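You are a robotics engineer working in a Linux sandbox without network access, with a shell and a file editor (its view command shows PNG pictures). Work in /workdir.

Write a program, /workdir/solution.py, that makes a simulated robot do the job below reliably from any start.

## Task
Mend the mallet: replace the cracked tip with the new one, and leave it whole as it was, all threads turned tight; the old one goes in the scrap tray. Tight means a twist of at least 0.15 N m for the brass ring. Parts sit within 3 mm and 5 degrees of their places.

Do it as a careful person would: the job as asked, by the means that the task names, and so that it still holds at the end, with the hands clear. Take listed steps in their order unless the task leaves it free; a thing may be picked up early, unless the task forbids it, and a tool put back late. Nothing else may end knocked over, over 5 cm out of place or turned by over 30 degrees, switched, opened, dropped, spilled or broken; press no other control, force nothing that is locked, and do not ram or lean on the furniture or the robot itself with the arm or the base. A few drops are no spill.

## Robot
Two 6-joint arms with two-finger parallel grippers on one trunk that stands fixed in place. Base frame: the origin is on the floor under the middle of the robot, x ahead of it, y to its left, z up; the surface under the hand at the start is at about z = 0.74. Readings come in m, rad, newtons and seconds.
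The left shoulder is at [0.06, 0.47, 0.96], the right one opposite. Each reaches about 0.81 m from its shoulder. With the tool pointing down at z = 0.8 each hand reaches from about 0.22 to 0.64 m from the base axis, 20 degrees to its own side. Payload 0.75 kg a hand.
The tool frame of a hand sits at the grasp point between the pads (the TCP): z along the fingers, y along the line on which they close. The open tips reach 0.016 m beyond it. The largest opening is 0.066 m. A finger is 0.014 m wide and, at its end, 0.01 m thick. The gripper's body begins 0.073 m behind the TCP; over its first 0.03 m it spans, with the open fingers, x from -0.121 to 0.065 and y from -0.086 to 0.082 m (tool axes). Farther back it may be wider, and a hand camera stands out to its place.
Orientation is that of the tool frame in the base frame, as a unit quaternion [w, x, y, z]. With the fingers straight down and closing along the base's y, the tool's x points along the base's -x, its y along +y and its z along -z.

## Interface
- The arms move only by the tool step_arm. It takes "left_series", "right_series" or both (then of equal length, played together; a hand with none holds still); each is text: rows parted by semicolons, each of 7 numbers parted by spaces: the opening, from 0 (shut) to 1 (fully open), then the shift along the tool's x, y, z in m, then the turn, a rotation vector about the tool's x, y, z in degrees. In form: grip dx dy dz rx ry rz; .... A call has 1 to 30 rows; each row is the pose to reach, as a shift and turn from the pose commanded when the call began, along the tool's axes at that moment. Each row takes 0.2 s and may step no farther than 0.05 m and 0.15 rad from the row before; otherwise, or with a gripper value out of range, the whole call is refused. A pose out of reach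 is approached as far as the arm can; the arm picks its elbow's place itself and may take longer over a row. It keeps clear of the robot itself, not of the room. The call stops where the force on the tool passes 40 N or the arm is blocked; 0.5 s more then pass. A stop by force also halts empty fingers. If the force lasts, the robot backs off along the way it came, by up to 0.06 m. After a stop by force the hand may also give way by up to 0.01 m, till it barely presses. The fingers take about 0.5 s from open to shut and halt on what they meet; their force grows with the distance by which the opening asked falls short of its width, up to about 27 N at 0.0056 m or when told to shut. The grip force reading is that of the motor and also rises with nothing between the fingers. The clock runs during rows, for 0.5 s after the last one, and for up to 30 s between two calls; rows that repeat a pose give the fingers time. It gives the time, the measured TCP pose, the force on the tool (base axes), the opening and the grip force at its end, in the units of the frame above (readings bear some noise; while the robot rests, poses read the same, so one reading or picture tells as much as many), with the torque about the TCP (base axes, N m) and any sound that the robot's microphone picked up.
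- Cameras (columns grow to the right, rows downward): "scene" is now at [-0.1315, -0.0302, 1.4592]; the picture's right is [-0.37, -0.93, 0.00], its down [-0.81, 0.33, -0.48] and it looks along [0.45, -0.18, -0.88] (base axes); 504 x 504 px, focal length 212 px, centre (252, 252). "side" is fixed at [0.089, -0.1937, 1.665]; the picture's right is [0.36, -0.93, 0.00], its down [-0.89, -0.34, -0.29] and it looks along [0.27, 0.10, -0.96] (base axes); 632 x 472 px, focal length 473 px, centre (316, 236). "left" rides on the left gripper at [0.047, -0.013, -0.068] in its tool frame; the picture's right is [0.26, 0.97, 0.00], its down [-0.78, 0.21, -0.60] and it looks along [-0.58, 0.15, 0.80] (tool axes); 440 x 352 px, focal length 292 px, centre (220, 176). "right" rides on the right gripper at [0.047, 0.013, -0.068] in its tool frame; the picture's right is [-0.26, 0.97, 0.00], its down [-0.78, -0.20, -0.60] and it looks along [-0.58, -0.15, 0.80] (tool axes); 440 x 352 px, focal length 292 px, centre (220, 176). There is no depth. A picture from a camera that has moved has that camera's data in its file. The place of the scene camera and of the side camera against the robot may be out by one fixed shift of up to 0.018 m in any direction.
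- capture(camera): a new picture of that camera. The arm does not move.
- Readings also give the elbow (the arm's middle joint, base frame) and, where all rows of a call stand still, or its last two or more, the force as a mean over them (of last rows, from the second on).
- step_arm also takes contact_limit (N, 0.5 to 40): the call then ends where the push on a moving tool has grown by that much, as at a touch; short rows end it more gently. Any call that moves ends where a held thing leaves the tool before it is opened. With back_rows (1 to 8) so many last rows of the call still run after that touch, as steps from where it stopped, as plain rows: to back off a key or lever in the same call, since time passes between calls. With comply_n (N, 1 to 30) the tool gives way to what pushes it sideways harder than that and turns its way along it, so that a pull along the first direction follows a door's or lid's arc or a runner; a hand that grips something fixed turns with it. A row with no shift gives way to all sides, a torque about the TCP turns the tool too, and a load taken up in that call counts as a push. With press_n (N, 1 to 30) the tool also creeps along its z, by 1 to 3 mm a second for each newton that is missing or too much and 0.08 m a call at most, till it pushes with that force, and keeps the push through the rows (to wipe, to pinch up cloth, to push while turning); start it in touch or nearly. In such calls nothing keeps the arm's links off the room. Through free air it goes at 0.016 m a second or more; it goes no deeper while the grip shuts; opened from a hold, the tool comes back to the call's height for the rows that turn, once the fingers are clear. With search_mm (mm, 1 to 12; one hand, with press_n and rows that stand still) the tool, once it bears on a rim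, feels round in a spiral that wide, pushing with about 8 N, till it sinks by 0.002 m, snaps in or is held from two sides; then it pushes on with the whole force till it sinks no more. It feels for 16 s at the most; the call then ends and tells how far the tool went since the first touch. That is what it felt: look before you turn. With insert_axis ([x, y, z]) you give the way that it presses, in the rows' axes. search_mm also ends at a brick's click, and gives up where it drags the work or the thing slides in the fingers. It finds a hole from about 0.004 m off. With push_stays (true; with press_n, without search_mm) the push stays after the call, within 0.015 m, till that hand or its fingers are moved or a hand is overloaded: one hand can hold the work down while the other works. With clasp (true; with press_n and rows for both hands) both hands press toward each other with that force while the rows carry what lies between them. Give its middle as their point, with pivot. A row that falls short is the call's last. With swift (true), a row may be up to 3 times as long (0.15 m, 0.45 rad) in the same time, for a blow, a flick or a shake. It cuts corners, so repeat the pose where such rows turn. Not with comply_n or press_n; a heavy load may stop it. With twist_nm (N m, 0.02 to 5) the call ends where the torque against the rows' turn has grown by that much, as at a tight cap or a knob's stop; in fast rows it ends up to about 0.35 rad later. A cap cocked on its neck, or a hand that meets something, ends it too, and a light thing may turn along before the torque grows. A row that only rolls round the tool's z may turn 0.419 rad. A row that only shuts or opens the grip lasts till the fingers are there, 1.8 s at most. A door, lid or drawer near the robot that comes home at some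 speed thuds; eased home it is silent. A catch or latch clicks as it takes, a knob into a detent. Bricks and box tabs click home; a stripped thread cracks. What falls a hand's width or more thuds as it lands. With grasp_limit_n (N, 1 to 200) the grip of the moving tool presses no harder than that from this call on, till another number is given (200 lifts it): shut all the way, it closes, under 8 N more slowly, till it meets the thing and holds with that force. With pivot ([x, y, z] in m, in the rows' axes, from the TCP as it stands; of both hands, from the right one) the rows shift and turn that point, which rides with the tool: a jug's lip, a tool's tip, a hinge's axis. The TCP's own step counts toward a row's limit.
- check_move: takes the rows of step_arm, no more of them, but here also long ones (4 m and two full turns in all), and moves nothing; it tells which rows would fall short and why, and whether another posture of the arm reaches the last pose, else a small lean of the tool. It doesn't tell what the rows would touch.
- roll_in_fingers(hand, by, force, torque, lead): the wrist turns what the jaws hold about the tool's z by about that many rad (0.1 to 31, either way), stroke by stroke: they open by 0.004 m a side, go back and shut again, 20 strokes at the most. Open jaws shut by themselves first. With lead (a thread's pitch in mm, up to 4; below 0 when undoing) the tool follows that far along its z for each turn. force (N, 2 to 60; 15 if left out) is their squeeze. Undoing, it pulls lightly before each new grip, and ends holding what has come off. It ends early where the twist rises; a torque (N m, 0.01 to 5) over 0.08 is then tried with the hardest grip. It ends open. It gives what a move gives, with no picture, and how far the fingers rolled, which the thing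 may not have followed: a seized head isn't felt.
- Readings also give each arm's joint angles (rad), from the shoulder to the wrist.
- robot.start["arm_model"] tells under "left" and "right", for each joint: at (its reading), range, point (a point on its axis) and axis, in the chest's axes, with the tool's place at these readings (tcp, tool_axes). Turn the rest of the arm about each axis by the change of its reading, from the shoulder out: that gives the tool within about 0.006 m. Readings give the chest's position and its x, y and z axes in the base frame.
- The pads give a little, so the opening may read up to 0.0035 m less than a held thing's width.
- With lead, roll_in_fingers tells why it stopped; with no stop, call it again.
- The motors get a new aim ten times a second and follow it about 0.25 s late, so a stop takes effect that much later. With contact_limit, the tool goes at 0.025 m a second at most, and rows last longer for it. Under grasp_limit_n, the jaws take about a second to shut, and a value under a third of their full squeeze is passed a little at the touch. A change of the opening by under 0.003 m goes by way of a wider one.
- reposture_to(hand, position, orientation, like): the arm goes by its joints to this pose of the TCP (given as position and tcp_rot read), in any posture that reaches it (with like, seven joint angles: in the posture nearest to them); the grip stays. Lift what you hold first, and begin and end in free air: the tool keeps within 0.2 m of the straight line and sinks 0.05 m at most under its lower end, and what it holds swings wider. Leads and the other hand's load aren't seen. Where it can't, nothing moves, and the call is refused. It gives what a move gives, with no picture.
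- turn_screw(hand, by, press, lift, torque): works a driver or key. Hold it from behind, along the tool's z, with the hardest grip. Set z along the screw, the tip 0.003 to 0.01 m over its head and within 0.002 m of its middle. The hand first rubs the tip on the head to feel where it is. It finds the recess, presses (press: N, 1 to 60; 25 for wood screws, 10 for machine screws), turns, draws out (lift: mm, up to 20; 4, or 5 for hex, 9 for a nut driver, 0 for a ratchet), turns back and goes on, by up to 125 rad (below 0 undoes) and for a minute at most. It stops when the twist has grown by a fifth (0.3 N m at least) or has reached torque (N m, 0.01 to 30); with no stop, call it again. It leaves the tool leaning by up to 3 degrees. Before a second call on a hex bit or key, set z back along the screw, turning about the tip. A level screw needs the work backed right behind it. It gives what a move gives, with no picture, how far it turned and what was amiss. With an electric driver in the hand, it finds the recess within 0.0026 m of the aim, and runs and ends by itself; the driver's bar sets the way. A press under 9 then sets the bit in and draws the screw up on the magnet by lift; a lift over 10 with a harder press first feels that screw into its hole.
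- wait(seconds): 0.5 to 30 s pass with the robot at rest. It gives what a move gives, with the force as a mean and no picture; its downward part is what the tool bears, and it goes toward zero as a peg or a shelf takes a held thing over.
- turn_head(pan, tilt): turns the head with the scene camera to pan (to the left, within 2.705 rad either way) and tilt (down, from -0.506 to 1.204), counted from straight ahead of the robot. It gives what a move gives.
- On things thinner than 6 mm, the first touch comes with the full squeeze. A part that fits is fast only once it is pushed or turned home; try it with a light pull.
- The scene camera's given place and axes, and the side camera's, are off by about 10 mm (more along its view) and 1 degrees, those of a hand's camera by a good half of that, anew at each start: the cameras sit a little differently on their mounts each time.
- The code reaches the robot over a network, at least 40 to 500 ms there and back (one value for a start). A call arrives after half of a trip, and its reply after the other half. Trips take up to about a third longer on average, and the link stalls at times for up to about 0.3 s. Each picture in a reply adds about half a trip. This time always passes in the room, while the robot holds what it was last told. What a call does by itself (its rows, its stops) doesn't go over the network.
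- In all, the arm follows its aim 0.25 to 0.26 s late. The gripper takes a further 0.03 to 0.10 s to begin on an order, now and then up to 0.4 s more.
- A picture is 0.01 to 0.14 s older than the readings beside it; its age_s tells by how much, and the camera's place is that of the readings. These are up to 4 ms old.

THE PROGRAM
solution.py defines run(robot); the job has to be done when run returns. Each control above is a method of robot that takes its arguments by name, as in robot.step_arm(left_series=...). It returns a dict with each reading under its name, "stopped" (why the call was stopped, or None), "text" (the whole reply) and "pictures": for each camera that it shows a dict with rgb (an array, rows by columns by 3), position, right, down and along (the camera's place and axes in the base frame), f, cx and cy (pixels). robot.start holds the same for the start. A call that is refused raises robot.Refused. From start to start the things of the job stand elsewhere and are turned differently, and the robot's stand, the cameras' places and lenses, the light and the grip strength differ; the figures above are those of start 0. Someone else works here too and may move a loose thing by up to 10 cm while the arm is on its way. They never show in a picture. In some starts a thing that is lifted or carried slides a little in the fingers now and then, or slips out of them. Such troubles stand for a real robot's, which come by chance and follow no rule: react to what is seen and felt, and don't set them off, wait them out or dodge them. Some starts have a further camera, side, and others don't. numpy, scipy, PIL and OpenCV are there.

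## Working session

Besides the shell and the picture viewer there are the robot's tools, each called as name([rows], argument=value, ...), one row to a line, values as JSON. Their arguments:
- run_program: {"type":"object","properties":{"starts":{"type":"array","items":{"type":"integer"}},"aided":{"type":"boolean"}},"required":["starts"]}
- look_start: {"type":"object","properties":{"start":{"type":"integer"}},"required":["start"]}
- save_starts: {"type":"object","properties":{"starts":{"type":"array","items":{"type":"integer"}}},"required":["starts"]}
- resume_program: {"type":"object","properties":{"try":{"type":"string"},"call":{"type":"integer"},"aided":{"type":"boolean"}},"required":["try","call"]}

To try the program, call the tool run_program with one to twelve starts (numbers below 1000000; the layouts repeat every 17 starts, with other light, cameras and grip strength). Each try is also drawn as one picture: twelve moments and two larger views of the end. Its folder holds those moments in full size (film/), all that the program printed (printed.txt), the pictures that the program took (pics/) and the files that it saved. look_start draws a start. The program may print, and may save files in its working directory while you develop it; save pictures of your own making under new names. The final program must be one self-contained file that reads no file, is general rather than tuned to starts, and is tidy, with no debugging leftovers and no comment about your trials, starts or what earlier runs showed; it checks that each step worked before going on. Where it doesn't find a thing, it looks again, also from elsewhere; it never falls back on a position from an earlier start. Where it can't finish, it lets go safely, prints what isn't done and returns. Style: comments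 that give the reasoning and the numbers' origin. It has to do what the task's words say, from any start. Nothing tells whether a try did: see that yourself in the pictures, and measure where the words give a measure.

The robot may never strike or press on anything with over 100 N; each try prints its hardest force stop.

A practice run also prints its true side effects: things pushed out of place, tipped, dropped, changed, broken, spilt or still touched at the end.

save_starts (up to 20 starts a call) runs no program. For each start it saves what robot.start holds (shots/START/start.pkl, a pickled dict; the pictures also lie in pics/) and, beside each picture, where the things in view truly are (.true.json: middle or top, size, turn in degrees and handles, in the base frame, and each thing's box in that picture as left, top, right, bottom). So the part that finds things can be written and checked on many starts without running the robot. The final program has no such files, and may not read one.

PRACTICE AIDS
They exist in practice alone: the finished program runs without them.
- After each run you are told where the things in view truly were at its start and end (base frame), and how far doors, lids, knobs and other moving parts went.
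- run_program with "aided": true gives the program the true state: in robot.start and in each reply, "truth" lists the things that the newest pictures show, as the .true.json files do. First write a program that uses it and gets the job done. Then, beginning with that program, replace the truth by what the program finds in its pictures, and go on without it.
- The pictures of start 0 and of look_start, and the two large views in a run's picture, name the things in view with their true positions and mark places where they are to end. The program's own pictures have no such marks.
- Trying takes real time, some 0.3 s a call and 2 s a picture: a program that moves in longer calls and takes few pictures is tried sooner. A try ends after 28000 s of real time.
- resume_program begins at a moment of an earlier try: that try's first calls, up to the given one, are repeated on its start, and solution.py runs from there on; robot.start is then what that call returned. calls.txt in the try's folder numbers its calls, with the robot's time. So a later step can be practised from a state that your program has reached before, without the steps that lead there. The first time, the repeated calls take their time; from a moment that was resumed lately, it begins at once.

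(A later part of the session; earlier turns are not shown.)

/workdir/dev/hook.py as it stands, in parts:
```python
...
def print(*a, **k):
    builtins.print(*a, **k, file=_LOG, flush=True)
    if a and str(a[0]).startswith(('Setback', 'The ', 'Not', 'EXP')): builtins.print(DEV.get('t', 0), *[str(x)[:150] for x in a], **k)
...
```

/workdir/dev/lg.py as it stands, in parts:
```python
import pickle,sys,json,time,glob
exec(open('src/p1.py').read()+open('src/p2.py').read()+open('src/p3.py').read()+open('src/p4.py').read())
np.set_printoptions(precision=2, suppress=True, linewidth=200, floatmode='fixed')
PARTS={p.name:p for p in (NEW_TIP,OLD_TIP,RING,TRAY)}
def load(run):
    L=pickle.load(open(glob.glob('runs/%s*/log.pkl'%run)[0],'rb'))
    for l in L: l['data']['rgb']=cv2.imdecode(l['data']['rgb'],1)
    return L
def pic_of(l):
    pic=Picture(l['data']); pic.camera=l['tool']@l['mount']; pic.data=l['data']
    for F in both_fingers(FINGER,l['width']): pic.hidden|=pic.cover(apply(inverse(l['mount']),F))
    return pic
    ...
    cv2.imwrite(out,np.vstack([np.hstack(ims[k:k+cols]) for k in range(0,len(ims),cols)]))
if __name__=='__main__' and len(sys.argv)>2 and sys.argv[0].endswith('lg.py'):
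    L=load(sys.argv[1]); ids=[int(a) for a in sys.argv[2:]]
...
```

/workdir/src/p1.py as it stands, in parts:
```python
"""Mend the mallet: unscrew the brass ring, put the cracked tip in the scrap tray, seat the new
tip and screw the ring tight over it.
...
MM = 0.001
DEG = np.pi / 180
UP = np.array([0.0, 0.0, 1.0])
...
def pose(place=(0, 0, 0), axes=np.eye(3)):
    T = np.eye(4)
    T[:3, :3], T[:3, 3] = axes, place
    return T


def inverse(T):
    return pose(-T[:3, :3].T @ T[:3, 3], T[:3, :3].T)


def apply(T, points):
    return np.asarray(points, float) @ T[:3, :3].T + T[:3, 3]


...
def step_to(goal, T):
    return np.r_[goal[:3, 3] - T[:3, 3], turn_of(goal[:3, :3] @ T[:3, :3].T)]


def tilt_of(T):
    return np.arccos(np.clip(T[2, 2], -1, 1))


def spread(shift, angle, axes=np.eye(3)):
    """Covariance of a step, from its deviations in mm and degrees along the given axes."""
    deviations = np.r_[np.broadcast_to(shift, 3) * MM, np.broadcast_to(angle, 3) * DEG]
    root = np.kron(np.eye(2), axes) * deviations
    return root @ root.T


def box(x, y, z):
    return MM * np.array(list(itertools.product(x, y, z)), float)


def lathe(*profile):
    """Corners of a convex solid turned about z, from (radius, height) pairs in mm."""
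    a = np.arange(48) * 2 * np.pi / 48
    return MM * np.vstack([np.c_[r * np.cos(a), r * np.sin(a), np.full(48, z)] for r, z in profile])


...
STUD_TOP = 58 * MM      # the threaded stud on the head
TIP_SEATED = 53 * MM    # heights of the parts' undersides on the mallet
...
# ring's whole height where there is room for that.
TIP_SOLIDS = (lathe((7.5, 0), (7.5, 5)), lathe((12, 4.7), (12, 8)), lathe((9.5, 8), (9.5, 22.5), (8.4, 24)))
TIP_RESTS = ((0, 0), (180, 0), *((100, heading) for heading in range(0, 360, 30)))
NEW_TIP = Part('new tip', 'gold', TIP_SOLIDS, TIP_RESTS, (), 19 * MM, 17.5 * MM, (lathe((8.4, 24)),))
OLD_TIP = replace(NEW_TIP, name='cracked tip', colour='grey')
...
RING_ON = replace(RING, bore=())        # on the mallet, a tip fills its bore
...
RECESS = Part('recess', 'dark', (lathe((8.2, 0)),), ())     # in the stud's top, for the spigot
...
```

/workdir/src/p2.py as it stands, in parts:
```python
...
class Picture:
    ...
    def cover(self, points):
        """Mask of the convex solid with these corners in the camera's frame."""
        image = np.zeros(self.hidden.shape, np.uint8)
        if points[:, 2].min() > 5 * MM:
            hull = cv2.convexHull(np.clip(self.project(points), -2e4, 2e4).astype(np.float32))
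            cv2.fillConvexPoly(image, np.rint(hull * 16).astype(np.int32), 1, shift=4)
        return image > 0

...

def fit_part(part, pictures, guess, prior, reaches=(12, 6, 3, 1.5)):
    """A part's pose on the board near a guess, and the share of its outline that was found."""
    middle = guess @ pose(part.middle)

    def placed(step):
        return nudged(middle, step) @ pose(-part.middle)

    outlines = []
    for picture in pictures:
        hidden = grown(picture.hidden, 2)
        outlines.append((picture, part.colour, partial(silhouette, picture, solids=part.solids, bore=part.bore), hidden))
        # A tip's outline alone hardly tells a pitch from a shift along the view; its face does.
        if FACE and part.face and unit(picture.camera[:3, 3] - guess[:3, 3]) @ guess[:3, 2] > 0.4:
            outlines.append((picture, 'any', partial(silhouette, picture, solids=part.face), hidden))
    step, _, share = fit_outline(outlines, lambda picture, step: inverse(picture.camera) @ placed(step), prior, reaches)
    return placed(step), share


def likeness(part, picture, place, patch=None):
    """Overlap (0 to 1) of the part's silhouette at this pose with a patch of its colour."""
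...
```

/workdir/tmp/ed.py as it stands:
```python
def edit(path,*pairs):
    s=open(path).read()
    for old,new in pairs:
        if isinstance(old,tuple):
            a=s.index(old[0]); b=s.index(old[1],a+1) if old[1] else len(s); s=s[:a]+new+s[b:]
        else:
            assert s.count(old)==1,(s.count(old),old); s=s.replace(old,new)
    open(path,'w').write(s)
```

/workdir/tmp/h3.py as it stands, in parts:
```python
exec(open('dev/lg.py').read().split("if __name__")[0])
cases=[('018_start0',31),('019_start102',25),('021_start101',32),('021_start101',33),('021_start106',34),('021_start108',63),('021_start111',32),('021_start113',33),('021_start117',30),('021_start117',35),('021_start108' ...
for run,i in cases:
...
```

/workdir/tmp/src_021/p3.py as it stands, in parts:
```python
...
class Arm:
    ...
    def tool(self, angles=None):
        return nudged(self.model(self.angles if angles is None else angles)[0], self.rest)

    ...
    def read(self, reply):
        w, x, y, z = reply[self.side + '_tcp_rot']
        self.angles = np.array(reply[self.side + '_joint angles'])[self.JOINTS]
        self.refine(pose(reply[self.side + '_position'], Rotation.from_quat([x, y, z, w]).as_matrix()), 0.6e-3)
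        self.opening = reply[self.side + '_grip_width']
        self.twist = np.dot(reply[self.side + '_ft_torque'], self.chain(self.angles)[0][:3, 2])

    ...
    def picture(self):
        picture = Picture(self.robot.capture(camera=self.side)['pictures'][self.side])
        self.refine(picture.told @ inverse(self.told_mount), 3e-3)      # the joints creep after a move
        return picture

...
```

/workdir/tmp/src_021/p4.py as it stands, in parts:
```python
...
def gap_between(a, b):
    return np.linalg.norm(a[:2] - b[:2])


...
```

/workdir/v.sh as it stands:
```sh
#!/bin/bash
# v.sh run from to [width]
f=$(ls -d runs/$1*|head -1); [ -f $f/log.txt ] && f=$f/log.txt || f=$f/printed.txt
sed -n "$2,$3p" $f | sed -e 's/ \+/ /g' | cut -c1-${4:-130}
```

```bash
cd /workdir; cat > tmp/h4.py <<'E'
exec(open('dev/lg.py').read().split("if __name__")[0])
FACE=1
cases=[('018_start0',31),('019_start102',25),('021_start101',32),('021_start101',33),('021_start106',34),('021_start108',63),('021_start111',32),('021_start113',33),('021_start117',30),('021_start117',35),('021_start108',22),('021_start111',21)]
D=[(run,i,load(run)[i]) for run,i in cases]
for run,i,l in D:
    part0=PARTS[l['load']]; pic=pic_of(l); tool=l['tool']; held=l['held']
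    def d(p):
        a=inverse(tool)@p; s=step_to(a,held); return '%4.1f %4.1f t%4.0f'%(s[0]*1e3,s[2]*1e3,tilt_of(p)/DEG)
    out=[]
    for r in (7.8,8.0,8.2,8.4):
        part=replace(part0,face=(lathe((r,24)),),solids=(*part0.solids[:2],lathe((9.5,8),(9.5,22.5),(r,24))))
        p,sh=fit_part(part,[pic],tool@held,spread((1.5,.4,2),(1,6,1),tool[:3,:3]),(12,6,4,3,1.5))
        out.append('%.2f %s'%(sh,d(p)))
    print(run[9:],i,part.name[:3],' | '.join(out),'true t',l['truth']['tip' if part0 is NEW_TIP else 'cracked tip']['tilt'])
E
python3 tmp/h4.py
```

```text
0 31 new 0.78  0.3 -0.2 t   2 | 0.95  0.4 -0.4 t   2 | 0.96  0.3  0.1 t   3 | 0.95  0.2  0.8 t   4 true t 2
102 25 new 0.60  0.0  0.4 t   2 | 0.72  0.1  0.5 t   3 | 0.78  0.1  0.6 t   4 | 0.85  0.1  1.3 t   5 true t 3
101 32 new 0.74 -0.8 -1.5 t   1 | 0.82 -0.7 -1.2 t   0 | 0.79 -0.7 -1.3 t   0 | 0.70 -0.6 -1.1 t   1 true t 1
101 33 new 0.74 -0.1 -0.7 t   2 | 0.85  0.1 -0.5 t   1 | 0.85  0.4 -0.2 t   0 | 0.89  0.3  0.3 t   1 true t 1
106 34 new 0.86  0.0 -0.7 t   1 | 0.92  0.0 -0.4 t   2 | 0.95  0.0  0.3 t   3 | 0.95 -0.0  0.9 t   4 true t 3
108 63 new 0.71  0.2 -0.5 t   1 | 0.79  0.3 -0.3 t   2 | 0.85  0.4  0.1 t   3 | 0.66  0.1 -0.7 t   1 true t 1
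111 32 new 0.82 -0.0  0.1 t   2 | 0.91  0.1 -0.0 t   2 | 0.96 -0.0  0.6 t   3 | 0.98 -0.2  1.3 t   4 true t 2
113 33 new 0.81  0.3 -1.0 t   2 | 0.91  0.6 -1.1 t   3 | 0.91  0.6 -0.5 t   4 | 0.78  0.2 -0.6 t   2 true t 2
117 30 new 1.00 -0.9  0.8 t  99 | 1.00 -1.0  0.8 t 100 | 0.98 -1.1  0.8 t 100 | 1.00 -1.1  0.8 t 101 true t 100
117 35 new 0.71  0.4 -0.2 t   2 | 0.75 -0.2  0.3 t   2 | 0.76 -0.7  0.7 t   3 | 0.59  0.4  0.2 t   1 true t 3
108 22 cra 0.52 -1.1 -0.1 t   2 | 0.79 -0.3  0.2 t   0 | 0.90 -0.3  0.8 t   1 | 0.94 -0.2  1.3 t   3 true t 0
111 21 cra 0.79  0.2 -0.4 t   1 | 0.91  0.3  0.2 t   1 | 0.96  0.2  0.7 t   2 | 0.95  0.1  1.4 t   3 true t 0
```

```bash
cd /workdir; ./v.sh 021_start106 22 48 170; python3 dev/lg.py 021_start106 9 10 11 
```

```text
 52 confirm new tip (53 69 12) -> <53.4 68.8 0.1 t3> [0.9008,0.8890] 
 52 find new tip -> <53.4 68.8 0.1 t3> 
 52 use right -> None 
 60 look#8 <0.2 0.2 69.0 t180> 0.92 [-1.1 0.9 -0.1] [-0.1 0.1 0.0] 
 61 settle <0.2 -0.3 63.3 t180> [-0.2 0.7 -0.0] 2s bias [-0.7 -0.6 1.6]
 63 grip_ring 0.0499 2.8000 -> <0.2 -0.3 49.3 t0> ## brass [ 1 0 57] t0 | crack [ 1 0 65] t0 | tip [53 68 12] t0 | scrap [-81 -41 11] t0 | malle [87 -1 29] t0 | board [0.
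 72 roll -5.60 -> -2.79 twist 0.12 z 62.9 w 35.0
 84 look#9 <-1.0 -0.1 74.8 t180> 0.71 [ 0.1 0.8 -0.3] [-0.1 -0.1 -0.1] 
 96 settle <0.7 -0.6 64.4 t180> [ 0.9 0.1 -0.6] 12s bias [-1.0 -1.0 -0.4]
 98 grip_ring 0.0507 2.8000 -> <0.7 -0.6 50.4 t0> ## brass [ 0 1 58] t0 | crack [ 0 1 65] t0 | tip [53 68 12] t0 | scrap [-80 -41 11] t0 | malle [87 1 29] t0 | board [0.4
 107 roll -5.60 -> -2.79 twist 0.11 z 67.1 w 35.3
 119 look#10 <-1.0 -0.1 79.0 t180> 0.49 [ 0.8 -0.3 -0.5] [-0.1 -0.1 -0.0] UNTIED
 119 grip_ring 0.0518 2.8000 -> EXC Setback('the ring is not where it was') ## brass [ 0 1 60] t0 | crack [ 0 1 65] t0 | tip [54 68 12] t0 | scrap [-81 -40 11] t0 | malle
 119 take_ring_off -> EXC Setback('the ring is not where it was') ## brass [ 0 1 60] t0 | crack [ 0 1 65] t0 | tip [54 68 12] t0 | scrap [-81 -40 11] t0 | malle [87 0 29]
Setback: the ring is not where it was.
 128 look#11 <6.2 -21.1 137.5 t179> 0.99 [-1.2 1.1 1.4] [ 0.1 0.1 -0.2] 
 128 recover -> None 
 128 use right -> None 
 132 look#12 <-0.4 2.6 109.1 t180> 0.99 [-1.0 0.7 -0.3] [ 0.1 0.2 -0.0] 
 137 look#13 <0.2 1.9 100.0 t180> 0.98 [-0.4 1.4 -1.5] [ 0.1 -0.0 -0.1] 
 137 on_mallet brass ring [pic,pic] 0.0520 -> <0.0 -0.0 52.5 t0> [0.8322,0.6638] 
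 137 use right -> None 
 150 look#14 <-1.6 -0.5 77.3 t180> 0.94 [-0.6 -0.9 -0.1] [-0.2 -0.0 -0.2] 
 154 settle <0.0 -0.3 66.4 t180> [ 0.9 0.8 -0.9] 4s bias [-1.0 1.0 3.2]
 156 grip_ring 0.0525 2.8000 -> <0.0 -0.3 52.4 t0> ## brass [ 1 0 60] t0 | crack [ 1 1 66] t0 | tip [54 68 12] t0 | scrap [-81 -40 11] t0 | malle [87 -1 29] t0 | board [0
 165 roll -5.60 -> -2.79 twist 0.12 z 72.3 w 35.9
 178 look#15 <0.5 -1.5 77.7 t179> 0.99 [ 0.7 0.1 -0.1] [-0.1 -0.1 -0.1] 
```

View /workdir/tmp/m.png

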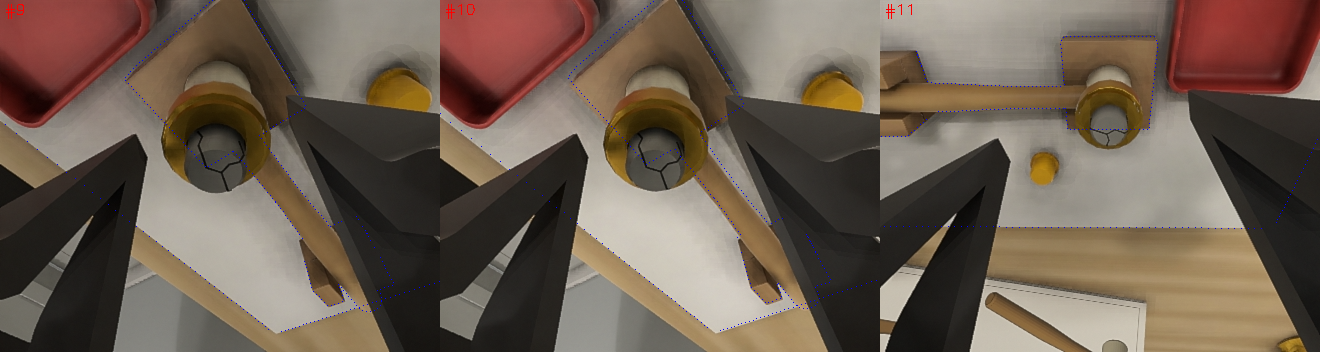

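```bash
cd /workdir; cat > tmp/e.py <<'E'
exec(open('tmp/ed.py').read())
edit('src/p1.py',("lathe((9.5, 8), (9.5, 22.5), (8.4, 24)))","lathe((9.5, 8), (9.5, 22.5), (8.4, 24)))\nTIP_FACE = lathe((8.15, 24))"),
("(lathe((8.4, 24)),))","(TIP_FACE,))"))
edit('src/p2.py',("reaches=(12, 6, 3, 1.5)):","reaches=(12, 6, 3, 1.5), face=False):"),("if FACE and part.face","if face and part.face"))
E
python3 tmp/e.py; cat > tmp/h5.py <<'E'
exec(open('dev/lg.py').read().split("if __name__")[0])
import os
runs=sorted(d for d in os.listdir('runs') if os.path.exists('runs/%s/log.pkl'%d) and d>='018')
rows=[]
for run in runs:
    L=load(run); i=0
    ok=lambda l: not l['load'] and l['width']>.06 and np.linalg.norm(l['tool'][:3,3]-[0,0,.105])<.012 and l['tied']
    while i<len(L)-1:
        if ok(L[i]) and ok(L[i+1]) and L[i]['truth']:
            t=L[i+1]['truth']; pics=[pic_of(L[i]),pic_of(L[i+1])]; i+=1
            if t['mallet']['tilt']>3: continue
            st=''.join(n[0] for n in ('brass ring','cracked tip','tip') if n in t and t[n]['centre'][2]>.795)
            out=[]
            for part,h in ((RING_ON,.052),(OLD_TIP,TIP_SEATED),(NEW_TIP,TIP_SEATED),(RECESS,STUD_TOP)):
                place,share=fit_part(part,pics,pose(h*UP),spread((1.5,1.5,.3 if part is RECESS else 3),1.5))
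                alike=0 if part is RECESS else max(likeness(part,p,place) for p in pics)
                out.append('%.2f %.2f'%(share,alike))
            face=[p.cover(apply(inverse(p.camera),lathe((7,77))))&~p.hidden for p in pics]
            g=['%.2f'%p.mask['gold'][f].mean() for p,f in zip(pics,face)]+['%.2f'%p.loose_mask['gold'][f].mean() for p,f in zip(pics,face)]
            rows.append('%-3s %s %3d | %s | %s'%(st,run[9:].rjust(3),i,' | '.join(out),' '.join(g)))
        i+=1
print('\n'.join(sorted(rows)))
E
python3 tmp/h5.py
```

```text
      0  21 | 0.23 0.17 | 0.53 0.38 | 0.48 0.02 | 0.98 0.00 | 0.00 0.00 0.04 0.00
      0  26 | 0.32 0.15 | 0.53 0.39 | 0.41 0.02 | 0.89 0.00 | 0.00 0.00 0.05 0.00
    101  25 | 0.21 0.26 | 0.47 0.61 | 0.34 0.10 | 1.00 0.00 | 0.00 0.00 0.14 0.09
    101  92 | 0.36 0.19 | 0.43 0.52 | 0.53 0.04 | 0.97 0.00 | 0.00 0.00 0.00 0.07
    101 113 | 0.34 0.20 | 0.53 0.52 | 0.53 0.04 | 1.00 0.00 | 0.00 0.00 0.07 0.00
    102  21 | 0.25 0.22 | 0.53 0.41 | 0.42 0.03 | 0.83 0.00 | 0.00 0.00 0.04 0.00
    106  29 | 0.47 0.23 | 0.61 0.60 | 0.45 0.05 | 0.98 0.00 | 0.00 0.00 0.07 0.09
    106  71 | 0.29 0.22 | 0.44 0.60 | 0.43 0.04 | 1.00 0.00 | 0.00 0.00 0.07 0.06
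    106 104 | 0.24 0.21 | 0.55 0.51 | 0.50 0.03 | 1.00 0.00 | 0.00 0.00 0.05 0.06
    106 114 | 0.27 0.20 | 0.49 0.59 | 0.52 0.05 | 1.00 0.00 | 0.00 0.00 0.06 0.06
    106 124 | 0.21 0.22 | 0.43 0.59 | 0.54 0.06 | 1.00 0.00 | 0.00 0.00 0.06 0.06
    108  52 | 0.20 0.18 | 0.42 0.42 | 0.33 0.04 | 0.95 0.00 | 0.00 0.00 0.01 0.11
    108  58 | 0.15 0.18 | 0.21 0.39 | 0.35 0.04 | 0.97 0.00 | 0.00 0.00 0.01 0.11
    111  27 | 0.17 0.21 | 0.43 0.74 | 0.42 0.09 | 1.00 0.00 | 0.00 0.00 0.18 0.00
    113  28 | 0.18 0.19 | 0.45 0.48 | 0.39 0.01 | 1.00 0.00 | 0.00 0.00 0.03 0.00
    117  25 | 0.22 0.27 | 0.42 0.73 | 0.38 0.08 | 1.00 0.00 | 0.00 0.00 0.17 0.03
bc    0   3 | 0.95 0.63 | 0.43 0.68 | 0.46 0.25 | 0.38 0.00 | 0.02 0.02 0.01 0.01
bc    1   3 | 0.88 0.63 | 0.44 0.74 | 0.27 0.25 | 0.36 0.00 | 0.00 0.00 0.00 0.00
bc  101   3 | 0.79 0.62 | 0.33 0.75 | 0.27 0.23 | 0.41 0.00 | 0.00 0.00 0.00 0.00
bc  101   3 | 0.89 0.62 | 0.37 0.76 | 0.28 0.22 | 0.42 0.00 | 0.00 0.00 0.00 0.00
bc  101  29 | 0.83 0.63 | 0.37 0.76 | 0.26 0.23 | 0.41 0.00 | 0.00 0.00 0.00 0.00
bc  101  40 | 0.89 0.66 | 0.43 0.75 | 0.43 0.24 | 0.38 0.00 | 0.00 0.00 0.00 0.00
bc  101  47 | 0.95 0.68 | 0.50 0.70 | 0.31 0.31 | 0.31 0.00 | 0.03 0.03 0.05 0.05
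bc  101  53 | 0.97 0.68 | 0.50 0.70 | 0.35 0.32 | 0.41 0.00 | 0.04 0.03 0.05 0.05
bc  101  59 | 0.93 0.68 | 0.47 0.69 | 0.40 0.30 | 0.41 0.00 | 0.03 0.04 0.05 0.05
bc  102   3 | 0.92 0.65 | 0.39 0.72 | 0.38 0.27 | 0.41 0.00 | 0.00 0.00 0.00 0.00
bc  106   3 | 0.91 0.65 | 0.42 0.78 | 0.41 0.25 | 0.50 0.00 | 0.00 0.00 0.00 0.00
bc  106   3 | 0.93 0.64 | 0.44 0.77 | 0.43 0.24 | 0.42 0.00 | 0.00 0.00 0.00 0.00
bc  106   9 | 0.97 0.64 | 0.47 0.77 | 0.37 0.25 | 0.39 0.00 | 0.00 0.00 0.00 0.00
bc  106  13 | 0.83 0.66 | 0.36 0.75 | 0.32 0.29 | 0.38 0.00 | 0.00 0.00 0.00 0.00
bc  106  16 | 0.86 0.68 | 0.40 0.71 | 0.32 0.30 | 0.45 0.00 | 0.00 0.00 0.00 0.00
bc  108   3 | 0.86 0.63 | 0.39 0.79 | 0.28 0.25 | 0.47 0.00 | 0.00 0.00 0.00 0.00
bc  108   3 | 0.88 0.64 | 0.41 0.78 | 0.33 0.25 | 0.45 0.00 | 0.00 0.00 0.00 0.00
bc  108   9 | 0.90 0.63 | 0.47 0.77 | 0.43 0.25 | 0.55 0.00 | 0.00 0.00 0.00 0.00
bc  108  13 | 0.90 0.63 | 0.38 0.78 | 0.39 0.25 | 0.51 0.00 | 0.00 0.00 0.00 0.00
bc  108  17 | 0.88 0.63 | 0.41 0.78 | 0.43 0.24 | 0.58 0.00 | 0.00 0.00 0.00 0.00
bc  108  21 | 0.88 0.63 | 0.45 0.78 | 0.43 0.24 | 0.44 0.00 | 0.00 0.00 0.00 0.00
bc  108  25 | 0.83 0.63 | 0.41 0.77 | 0.41 0.25 | 0.52 0.00 | 0.00 0.00 0.00 0.00
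bc  108  29 | 0.89 0.63 | 0.43 0.78 | 0.44 0.25 | 0.54 0.00 | 0.00 0.00 0.00 0.00
bc  108  33 | 0.87 0.63 | 0.41 0.77 | 0.38 0.25 | 0.52 0.00 | 0.00 0.00 0.00 0.00
bc  111   3 | 0.90 0.61 | 0.41 0.75 | 0.42 0.22 | 0.31 0.00 | 0.00 0.00 0.00 0.00
bc  113   3 | 0.89 0.63 | 0.48 0.77 | 0.32 0.22 | 0.39 0.00 | 0.00 0.00 0.00 0.00
bc  117   3 | 0.95 0.62 | 0.38 0.76 | 0.38 0.22 | 0.43 0.00 | 0.00 0.00 0.01 0.00
bt    0  47 | 0.95 0.98 | 0.44 0.03 | 0.41 0.79 | 0.41 0.00 | 1.00 1.00 1.00 1.00
bt  101  51 | 0.83 0.99 | 0.31 0.00 | 0.23 0.79 | 0.28 0.00 | 1.00 1.00 1.00 1.00
bt  102  41 | 0.81 0.99 | 0.39 0.03 | 0.38 0.80 | 0.31 0.00 | 1.00 1.00 1.00 1.00
bt  106  51 | 0.85 0.99 | 0.49 0.00 | 0.42 0.79 | 0.20 0.00 | 1.00 1.00 1.00 1.00
bt  111  50 | 0.89 0.98 | 0.24 0.00 | 0.33 0.79 | 0.27 0.00 | 1.00 1.00 1.00 1.00
bt  113  51 | 0.89 0.99 | 0.44 0.02 | 0.38 0.82 | 0.25 0.00 | 1.00 1.00 1.00 1.00
bt  117  52 | 0.89 0.99 | 0.31 0.00 | 0.38 0.81 | 0.25 0.00 | 1.00 1.00 1.00 1.00
c     0  13 | 0.35 0.17 | 0.76 0.90 | 0.81 0.01 | 0.45 0.00 | 0.02 0.02 0.01 0.01
c   101  15 | 0.25 0.23 | 0.64 0.92 | 0.67 0.00 | 0.25 0.00 | 0.00 0.00 0.00 0.00
c   101  64 | 0.38 0.21 | 0.82 0.96 | 0.83 0.03 | 0.33 0.00 | 0.03 0.03 0.05 0.05
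c   102  13 | 0.39 0.21 | 0.76 0.96 | 0.80 0.01 | 0.38 0.00 | 0.00 0.00 0.00 0.00
c   106  19 | 0.34 0.20 | 0.72 0.96 | 0.72 0.01 | 0.23 0.00 | 0.00 0.00 0.00 0.00
c   106  21 | 0.27 0.20 | 0.82 0.95 | 0.82 0.01 | 0.25 0.00 | 0.00 0.00 0.00 0.00
c   108  15 | 0.29 0.18 | 0.82 0.97 | 0.81 0.00 | 0.47 0.00 | 0.00 0.00 0.00 0.00
c   108  19 | 0.30 0.18 | 0.85 0.97 | 0.82 0.00 | 0.55 0.00 | 0.00 0.00 0.00 0.00
c   111  17 | 0.27 0.17 | 0.67 0.96 | 0.66 0.00 | 0.39 0.00 | 0.00 0.00 0.00 0.00
c   113  15 | 0.28 0.18 | 0.79 0.96 | 0.78 0.00 | 0.38 0.00 | 0.00 0.00 0.00 0.00
c   117  15 | 0.32 0.19 | 0.75 0.96 | 0.80 0.01 | 0.14 0.00 | 0.00 0.00 0.00 0.00
t     0  33 | 0.27 0.67 | 0.60 0.01 | 0.90 0.99 | 0.23 0.00 | 1.00 1.00 1.00 1.00
t     0  35 | 0.26 0.67 | 0.58 0.02 | 0.95 0.99 | 0.23 0.00 | 1.00 1.00 1.00 1.00
t     0  37 | 0.29 0.67 | 0.61 0.01 | 0.96 0.99 | 0.42 0.00 | 1.00 0.99 1.00 1.00
t   101  36 | 0.25 0.70 | 0.36 0.02 | 0.68 0.99 | 0.23 0.00 | 1.00 1.00 1.00 1.00
t   101  38 | 0.35 0.69 | 0.60 0.01 | 0.69 0.99 | 0.28 0.00 | 1.00 1.00 1.00 1.00
t   101  40 | 0.28 0.70 | 0.58 0.01 | 0.67 0.99 | 0.25 0.00 | 1.00 1.00 1.00 1.00
t   102  27 | 0.35 0.70 | 0.78 0.00 | 0.87 0.98 | 0.36 0.00 | 1.00 1.00 1.00 1.00
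t   102  29 | 0.39 0.71 | 0.80 0.00 | 0.91 0.98 | 0.39 0.00 | 1.00 1.00 1.00 1.00
t   102  31 | 0.40 0.72 | 0.79 0.00 | 0.83 0.98 | 0.38 0.00 | 1.00 1.00 1.00 1.00
t   106  36 | 0.26 0.70 | 0.59 0.02 | 0.81 0.99 | 0.34 0.00 | 1.00 1.00 1.00 1.00
t   106  38 | 0.35 0.71 | 0.64 0.03 | 0.85 0.99 | 0.30 0.00 | 1.00 1.00 1.00 1.00
t   106  40 | 0.39 0.70 | 0.60 0.03 | 0.82 0.98 | 0.31 0.00 | 1.00 1.00 1.00 1.00
t   108  65 | 0.28 0.70 | 0.62 0.00 | 0.79 0.99 | 0.33 0.00 | 1.00 1.00 1.00 1.00
t   108  67 | 0.26 0.68 | 0.46 0.01 | 0.78 0.99 | 0.14 0.00 | 1.00 1.00 1.00 1.00
t   108  69 | 0.25 0.70 | 0.66 0.00 | 0.82 0.99 | 0.27 0.00 | 1.00 1.00 1.00 1.00
t   111  34 | 0.26 0.66 | 0.57 0.03 | 0.93 0.99 | 0.30 0.00 | 1.00 1.00 1.00 1.00
t   111  36 | 0.25 0.66 | 0.43 0.04 | 0.95 0.99 | 0.33 0.00 | 1.00 1.00 1.00 1.00
t   111  38 | 0.29 0.67 | 0.47 0.04 | 0.95 0.99 | 0.34 0.00 | 1.00 1.00 1.00 1.00
t   113  36 | 0.19 0.66 | 0.53 0.01 | 0.72 0.99 | 0.38 0.00 | 1.00 1.00 1.00 1.00
t   113  38 | 0.23 0.67 | 0.67 0.00 | 0.78 0.99 | 0.41 0.00 | 1.00 1.00 1.00 1.00
t   113  40 | 0.22 0.67 | 0.42 0.02 | 0.80 0.99 | 0.34 0.00 | 1.00 1.00 1.00 1.00
t   117  37 | 0.36 0.70 | 0.79 0.01 | 0.87 0.99 | 0.27 0.00 | 1.00 1.00 1.00 1.00
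t   117  39 | 0.29 0.70 | 0.76 0.01 | 0.87 0.99 | 0.15 0.00 | 1.00 1.00 1.00 1.00
t   117  41 | 0.33 0.71 | 0.87 0.01 | 0.87 1.00 | 0.20 0.00 | 1.00 1.00 1.00 1.00
```

```bash
cd /workdir; grep -h "on_mallet brass" runs/021_*/log.txt | grep -v None | cut -c1-110 | tail -14; grep -h "old_tip_in_tray" runs/0{18,19,21}_*/log.txt | cut -c1-60; grep -h " lower " runs/021_*/log.txt | awk '{print $NF}' | tr '\n' ' '; cat > tmp/h6.py <<'E'
exec(open('dev/lg.py').read().split("if __name__")[0])
import os
runs=sorted(d for d in os.listdir('runs') if os.path.exists('runs/%s/log.pkl'%d) and d>='018')
for run in runs:
    L=load(run); a=[];b=[]
    for l in L:
        if 'scrap tray' not in l['places'] or not l['tied'] or l['load'] or l['tool'][2,3]<.12: continue
        tray=l['places']['scrap tray']; picture=pic_of(l)
        inside = picture.cover(apply(inverse(picture.camera) @ tray, box((-33, 33), (-33, 33), (4, 16))))
        if gap_between(l['tool'][:3,3],tray[:3,3])>.04: continue
        patch = inside & picture.mask['drab'] & ~picture.hidden
        area = (20 * MM * picture.f / np.linalg.norm(tray[:3, 3] - picture.camera[:3, 3])) ** 2
        (a if l['truth']['cracked tip']['centre'][2]<.78 else b).append(round(patch.sum()/area,2))
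    print(run,'in',a[:8],'empty',b[:8])
E
python3 tmp/h6.py
```

```text
  32  on_mallet brass ring [pic,pic] 0.0520 -> <-0.2 0.2 49.3 t1> [0.7919,0.6246] 
 592  on_mallet brass ring [pic,pic] 0.0500 -> <0.0 -0.2 49.5 t0> [0.8378,0.9895] 
  30  on_mallet brass ring [pic,pic] 0.0520 -> <0.2 -0.2 49.9 t0> [0.9130,0.6486] 
 137  on_mallet brass ring [pic,pic] 0.0520 -> <0.0 -0.0 52.5 t0> [0.8322,0.6638] 
 546  on_mallet brass ring [pic,pic] 0.0500 -> <0.3 0.4 49.8 t1> [0.8540,0.9911] 
  25  on_mallet brass ring [pic,pic] 0.0520 -> <0.4 -0.0 49.6 t1> [0.8571,0.6347] 
  30  on_mallet brass ring [pic,pic] 0.0520 -> <0.1 -0.2 50.0 t0> [0.8984,0.6129] 
 537  on_mallet brass ring [pic,pic] 0.0500 -> <-0.2 0.3 49.9 t0> [0.8976,0.9763] 
  31  on_mallet brass ring [pic,pic] 0.0520 -> <0.3 -0.1 50.0 t1> [0.8889,0.6271] 
 564  on_mallet brass ring [pic,pic] 0.0500 -> <0.2 -0.2 49.9 t0> [0.8912,0.9856] 
  29  on_mallet brass ring [pic,pic] 0.0520 -> <-0.0 0.0 50.0 t1> [0.9500,0.6168] 
 517  on_mallet brass ring [pic,pic] 0.0500 -> <-0.2 -0.1 49.8 t1> [0.8917,0.9869] 
 250  old_tip_in_tray -> True [1.7441] 
 271  old_tip_in_tray -> True [1.4051] 
 381  old_tip_in_tray -> True [1.5976] 
 255  old_tip_in_tray -> True [1.4916] 
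 267  old_tip_in_tray -> True [1.4740] 
 225  old_tip_in_tray -> True [1.5558] 
0.0014 0.0014 0.0045 0.0003 0.0000 0.0004 0.0015 0.0001 0.0007 0.0009 0.0000 -0.0001 0.0034 0.0104 0.0076 0.0072 -0.0007 0.0044 0.0003 0.0001 0.0042 0.0004 0.0010 -0.0010 0.0051 0.0007 -0.0003 0.0005 0.0000 0.0001 0.0012 -0.0001 018_start0 in [] empty []
019_start101 in [] empty []
019_start102 in [] empty []
019_start106 in [np.float64(1.34), np.float64(1.29), np.float64(2.06), np.float64(1.33), np.float64(2.05), np.float64(0.0), np.float64(0.0), np.float64(1.27)] empty []
019_start108 in [] empty []
020_start1 in [] empty []
021_start101 in [np.float64(1.74)] empty []
021_start106 in [np.float64(1.41)] empty []
021_start108 in [np.float64(1.6)] empty []
021_start111 in [np.float64(1.49)] empty []
021_start113 in [np.float64(1.47)] empty []
021_start117 in [np.float64(1.56)] empty []grep: runs/018_*/log.txt: No such file or directory
grep: runs/019_*/log.txt: No such file or directory
```

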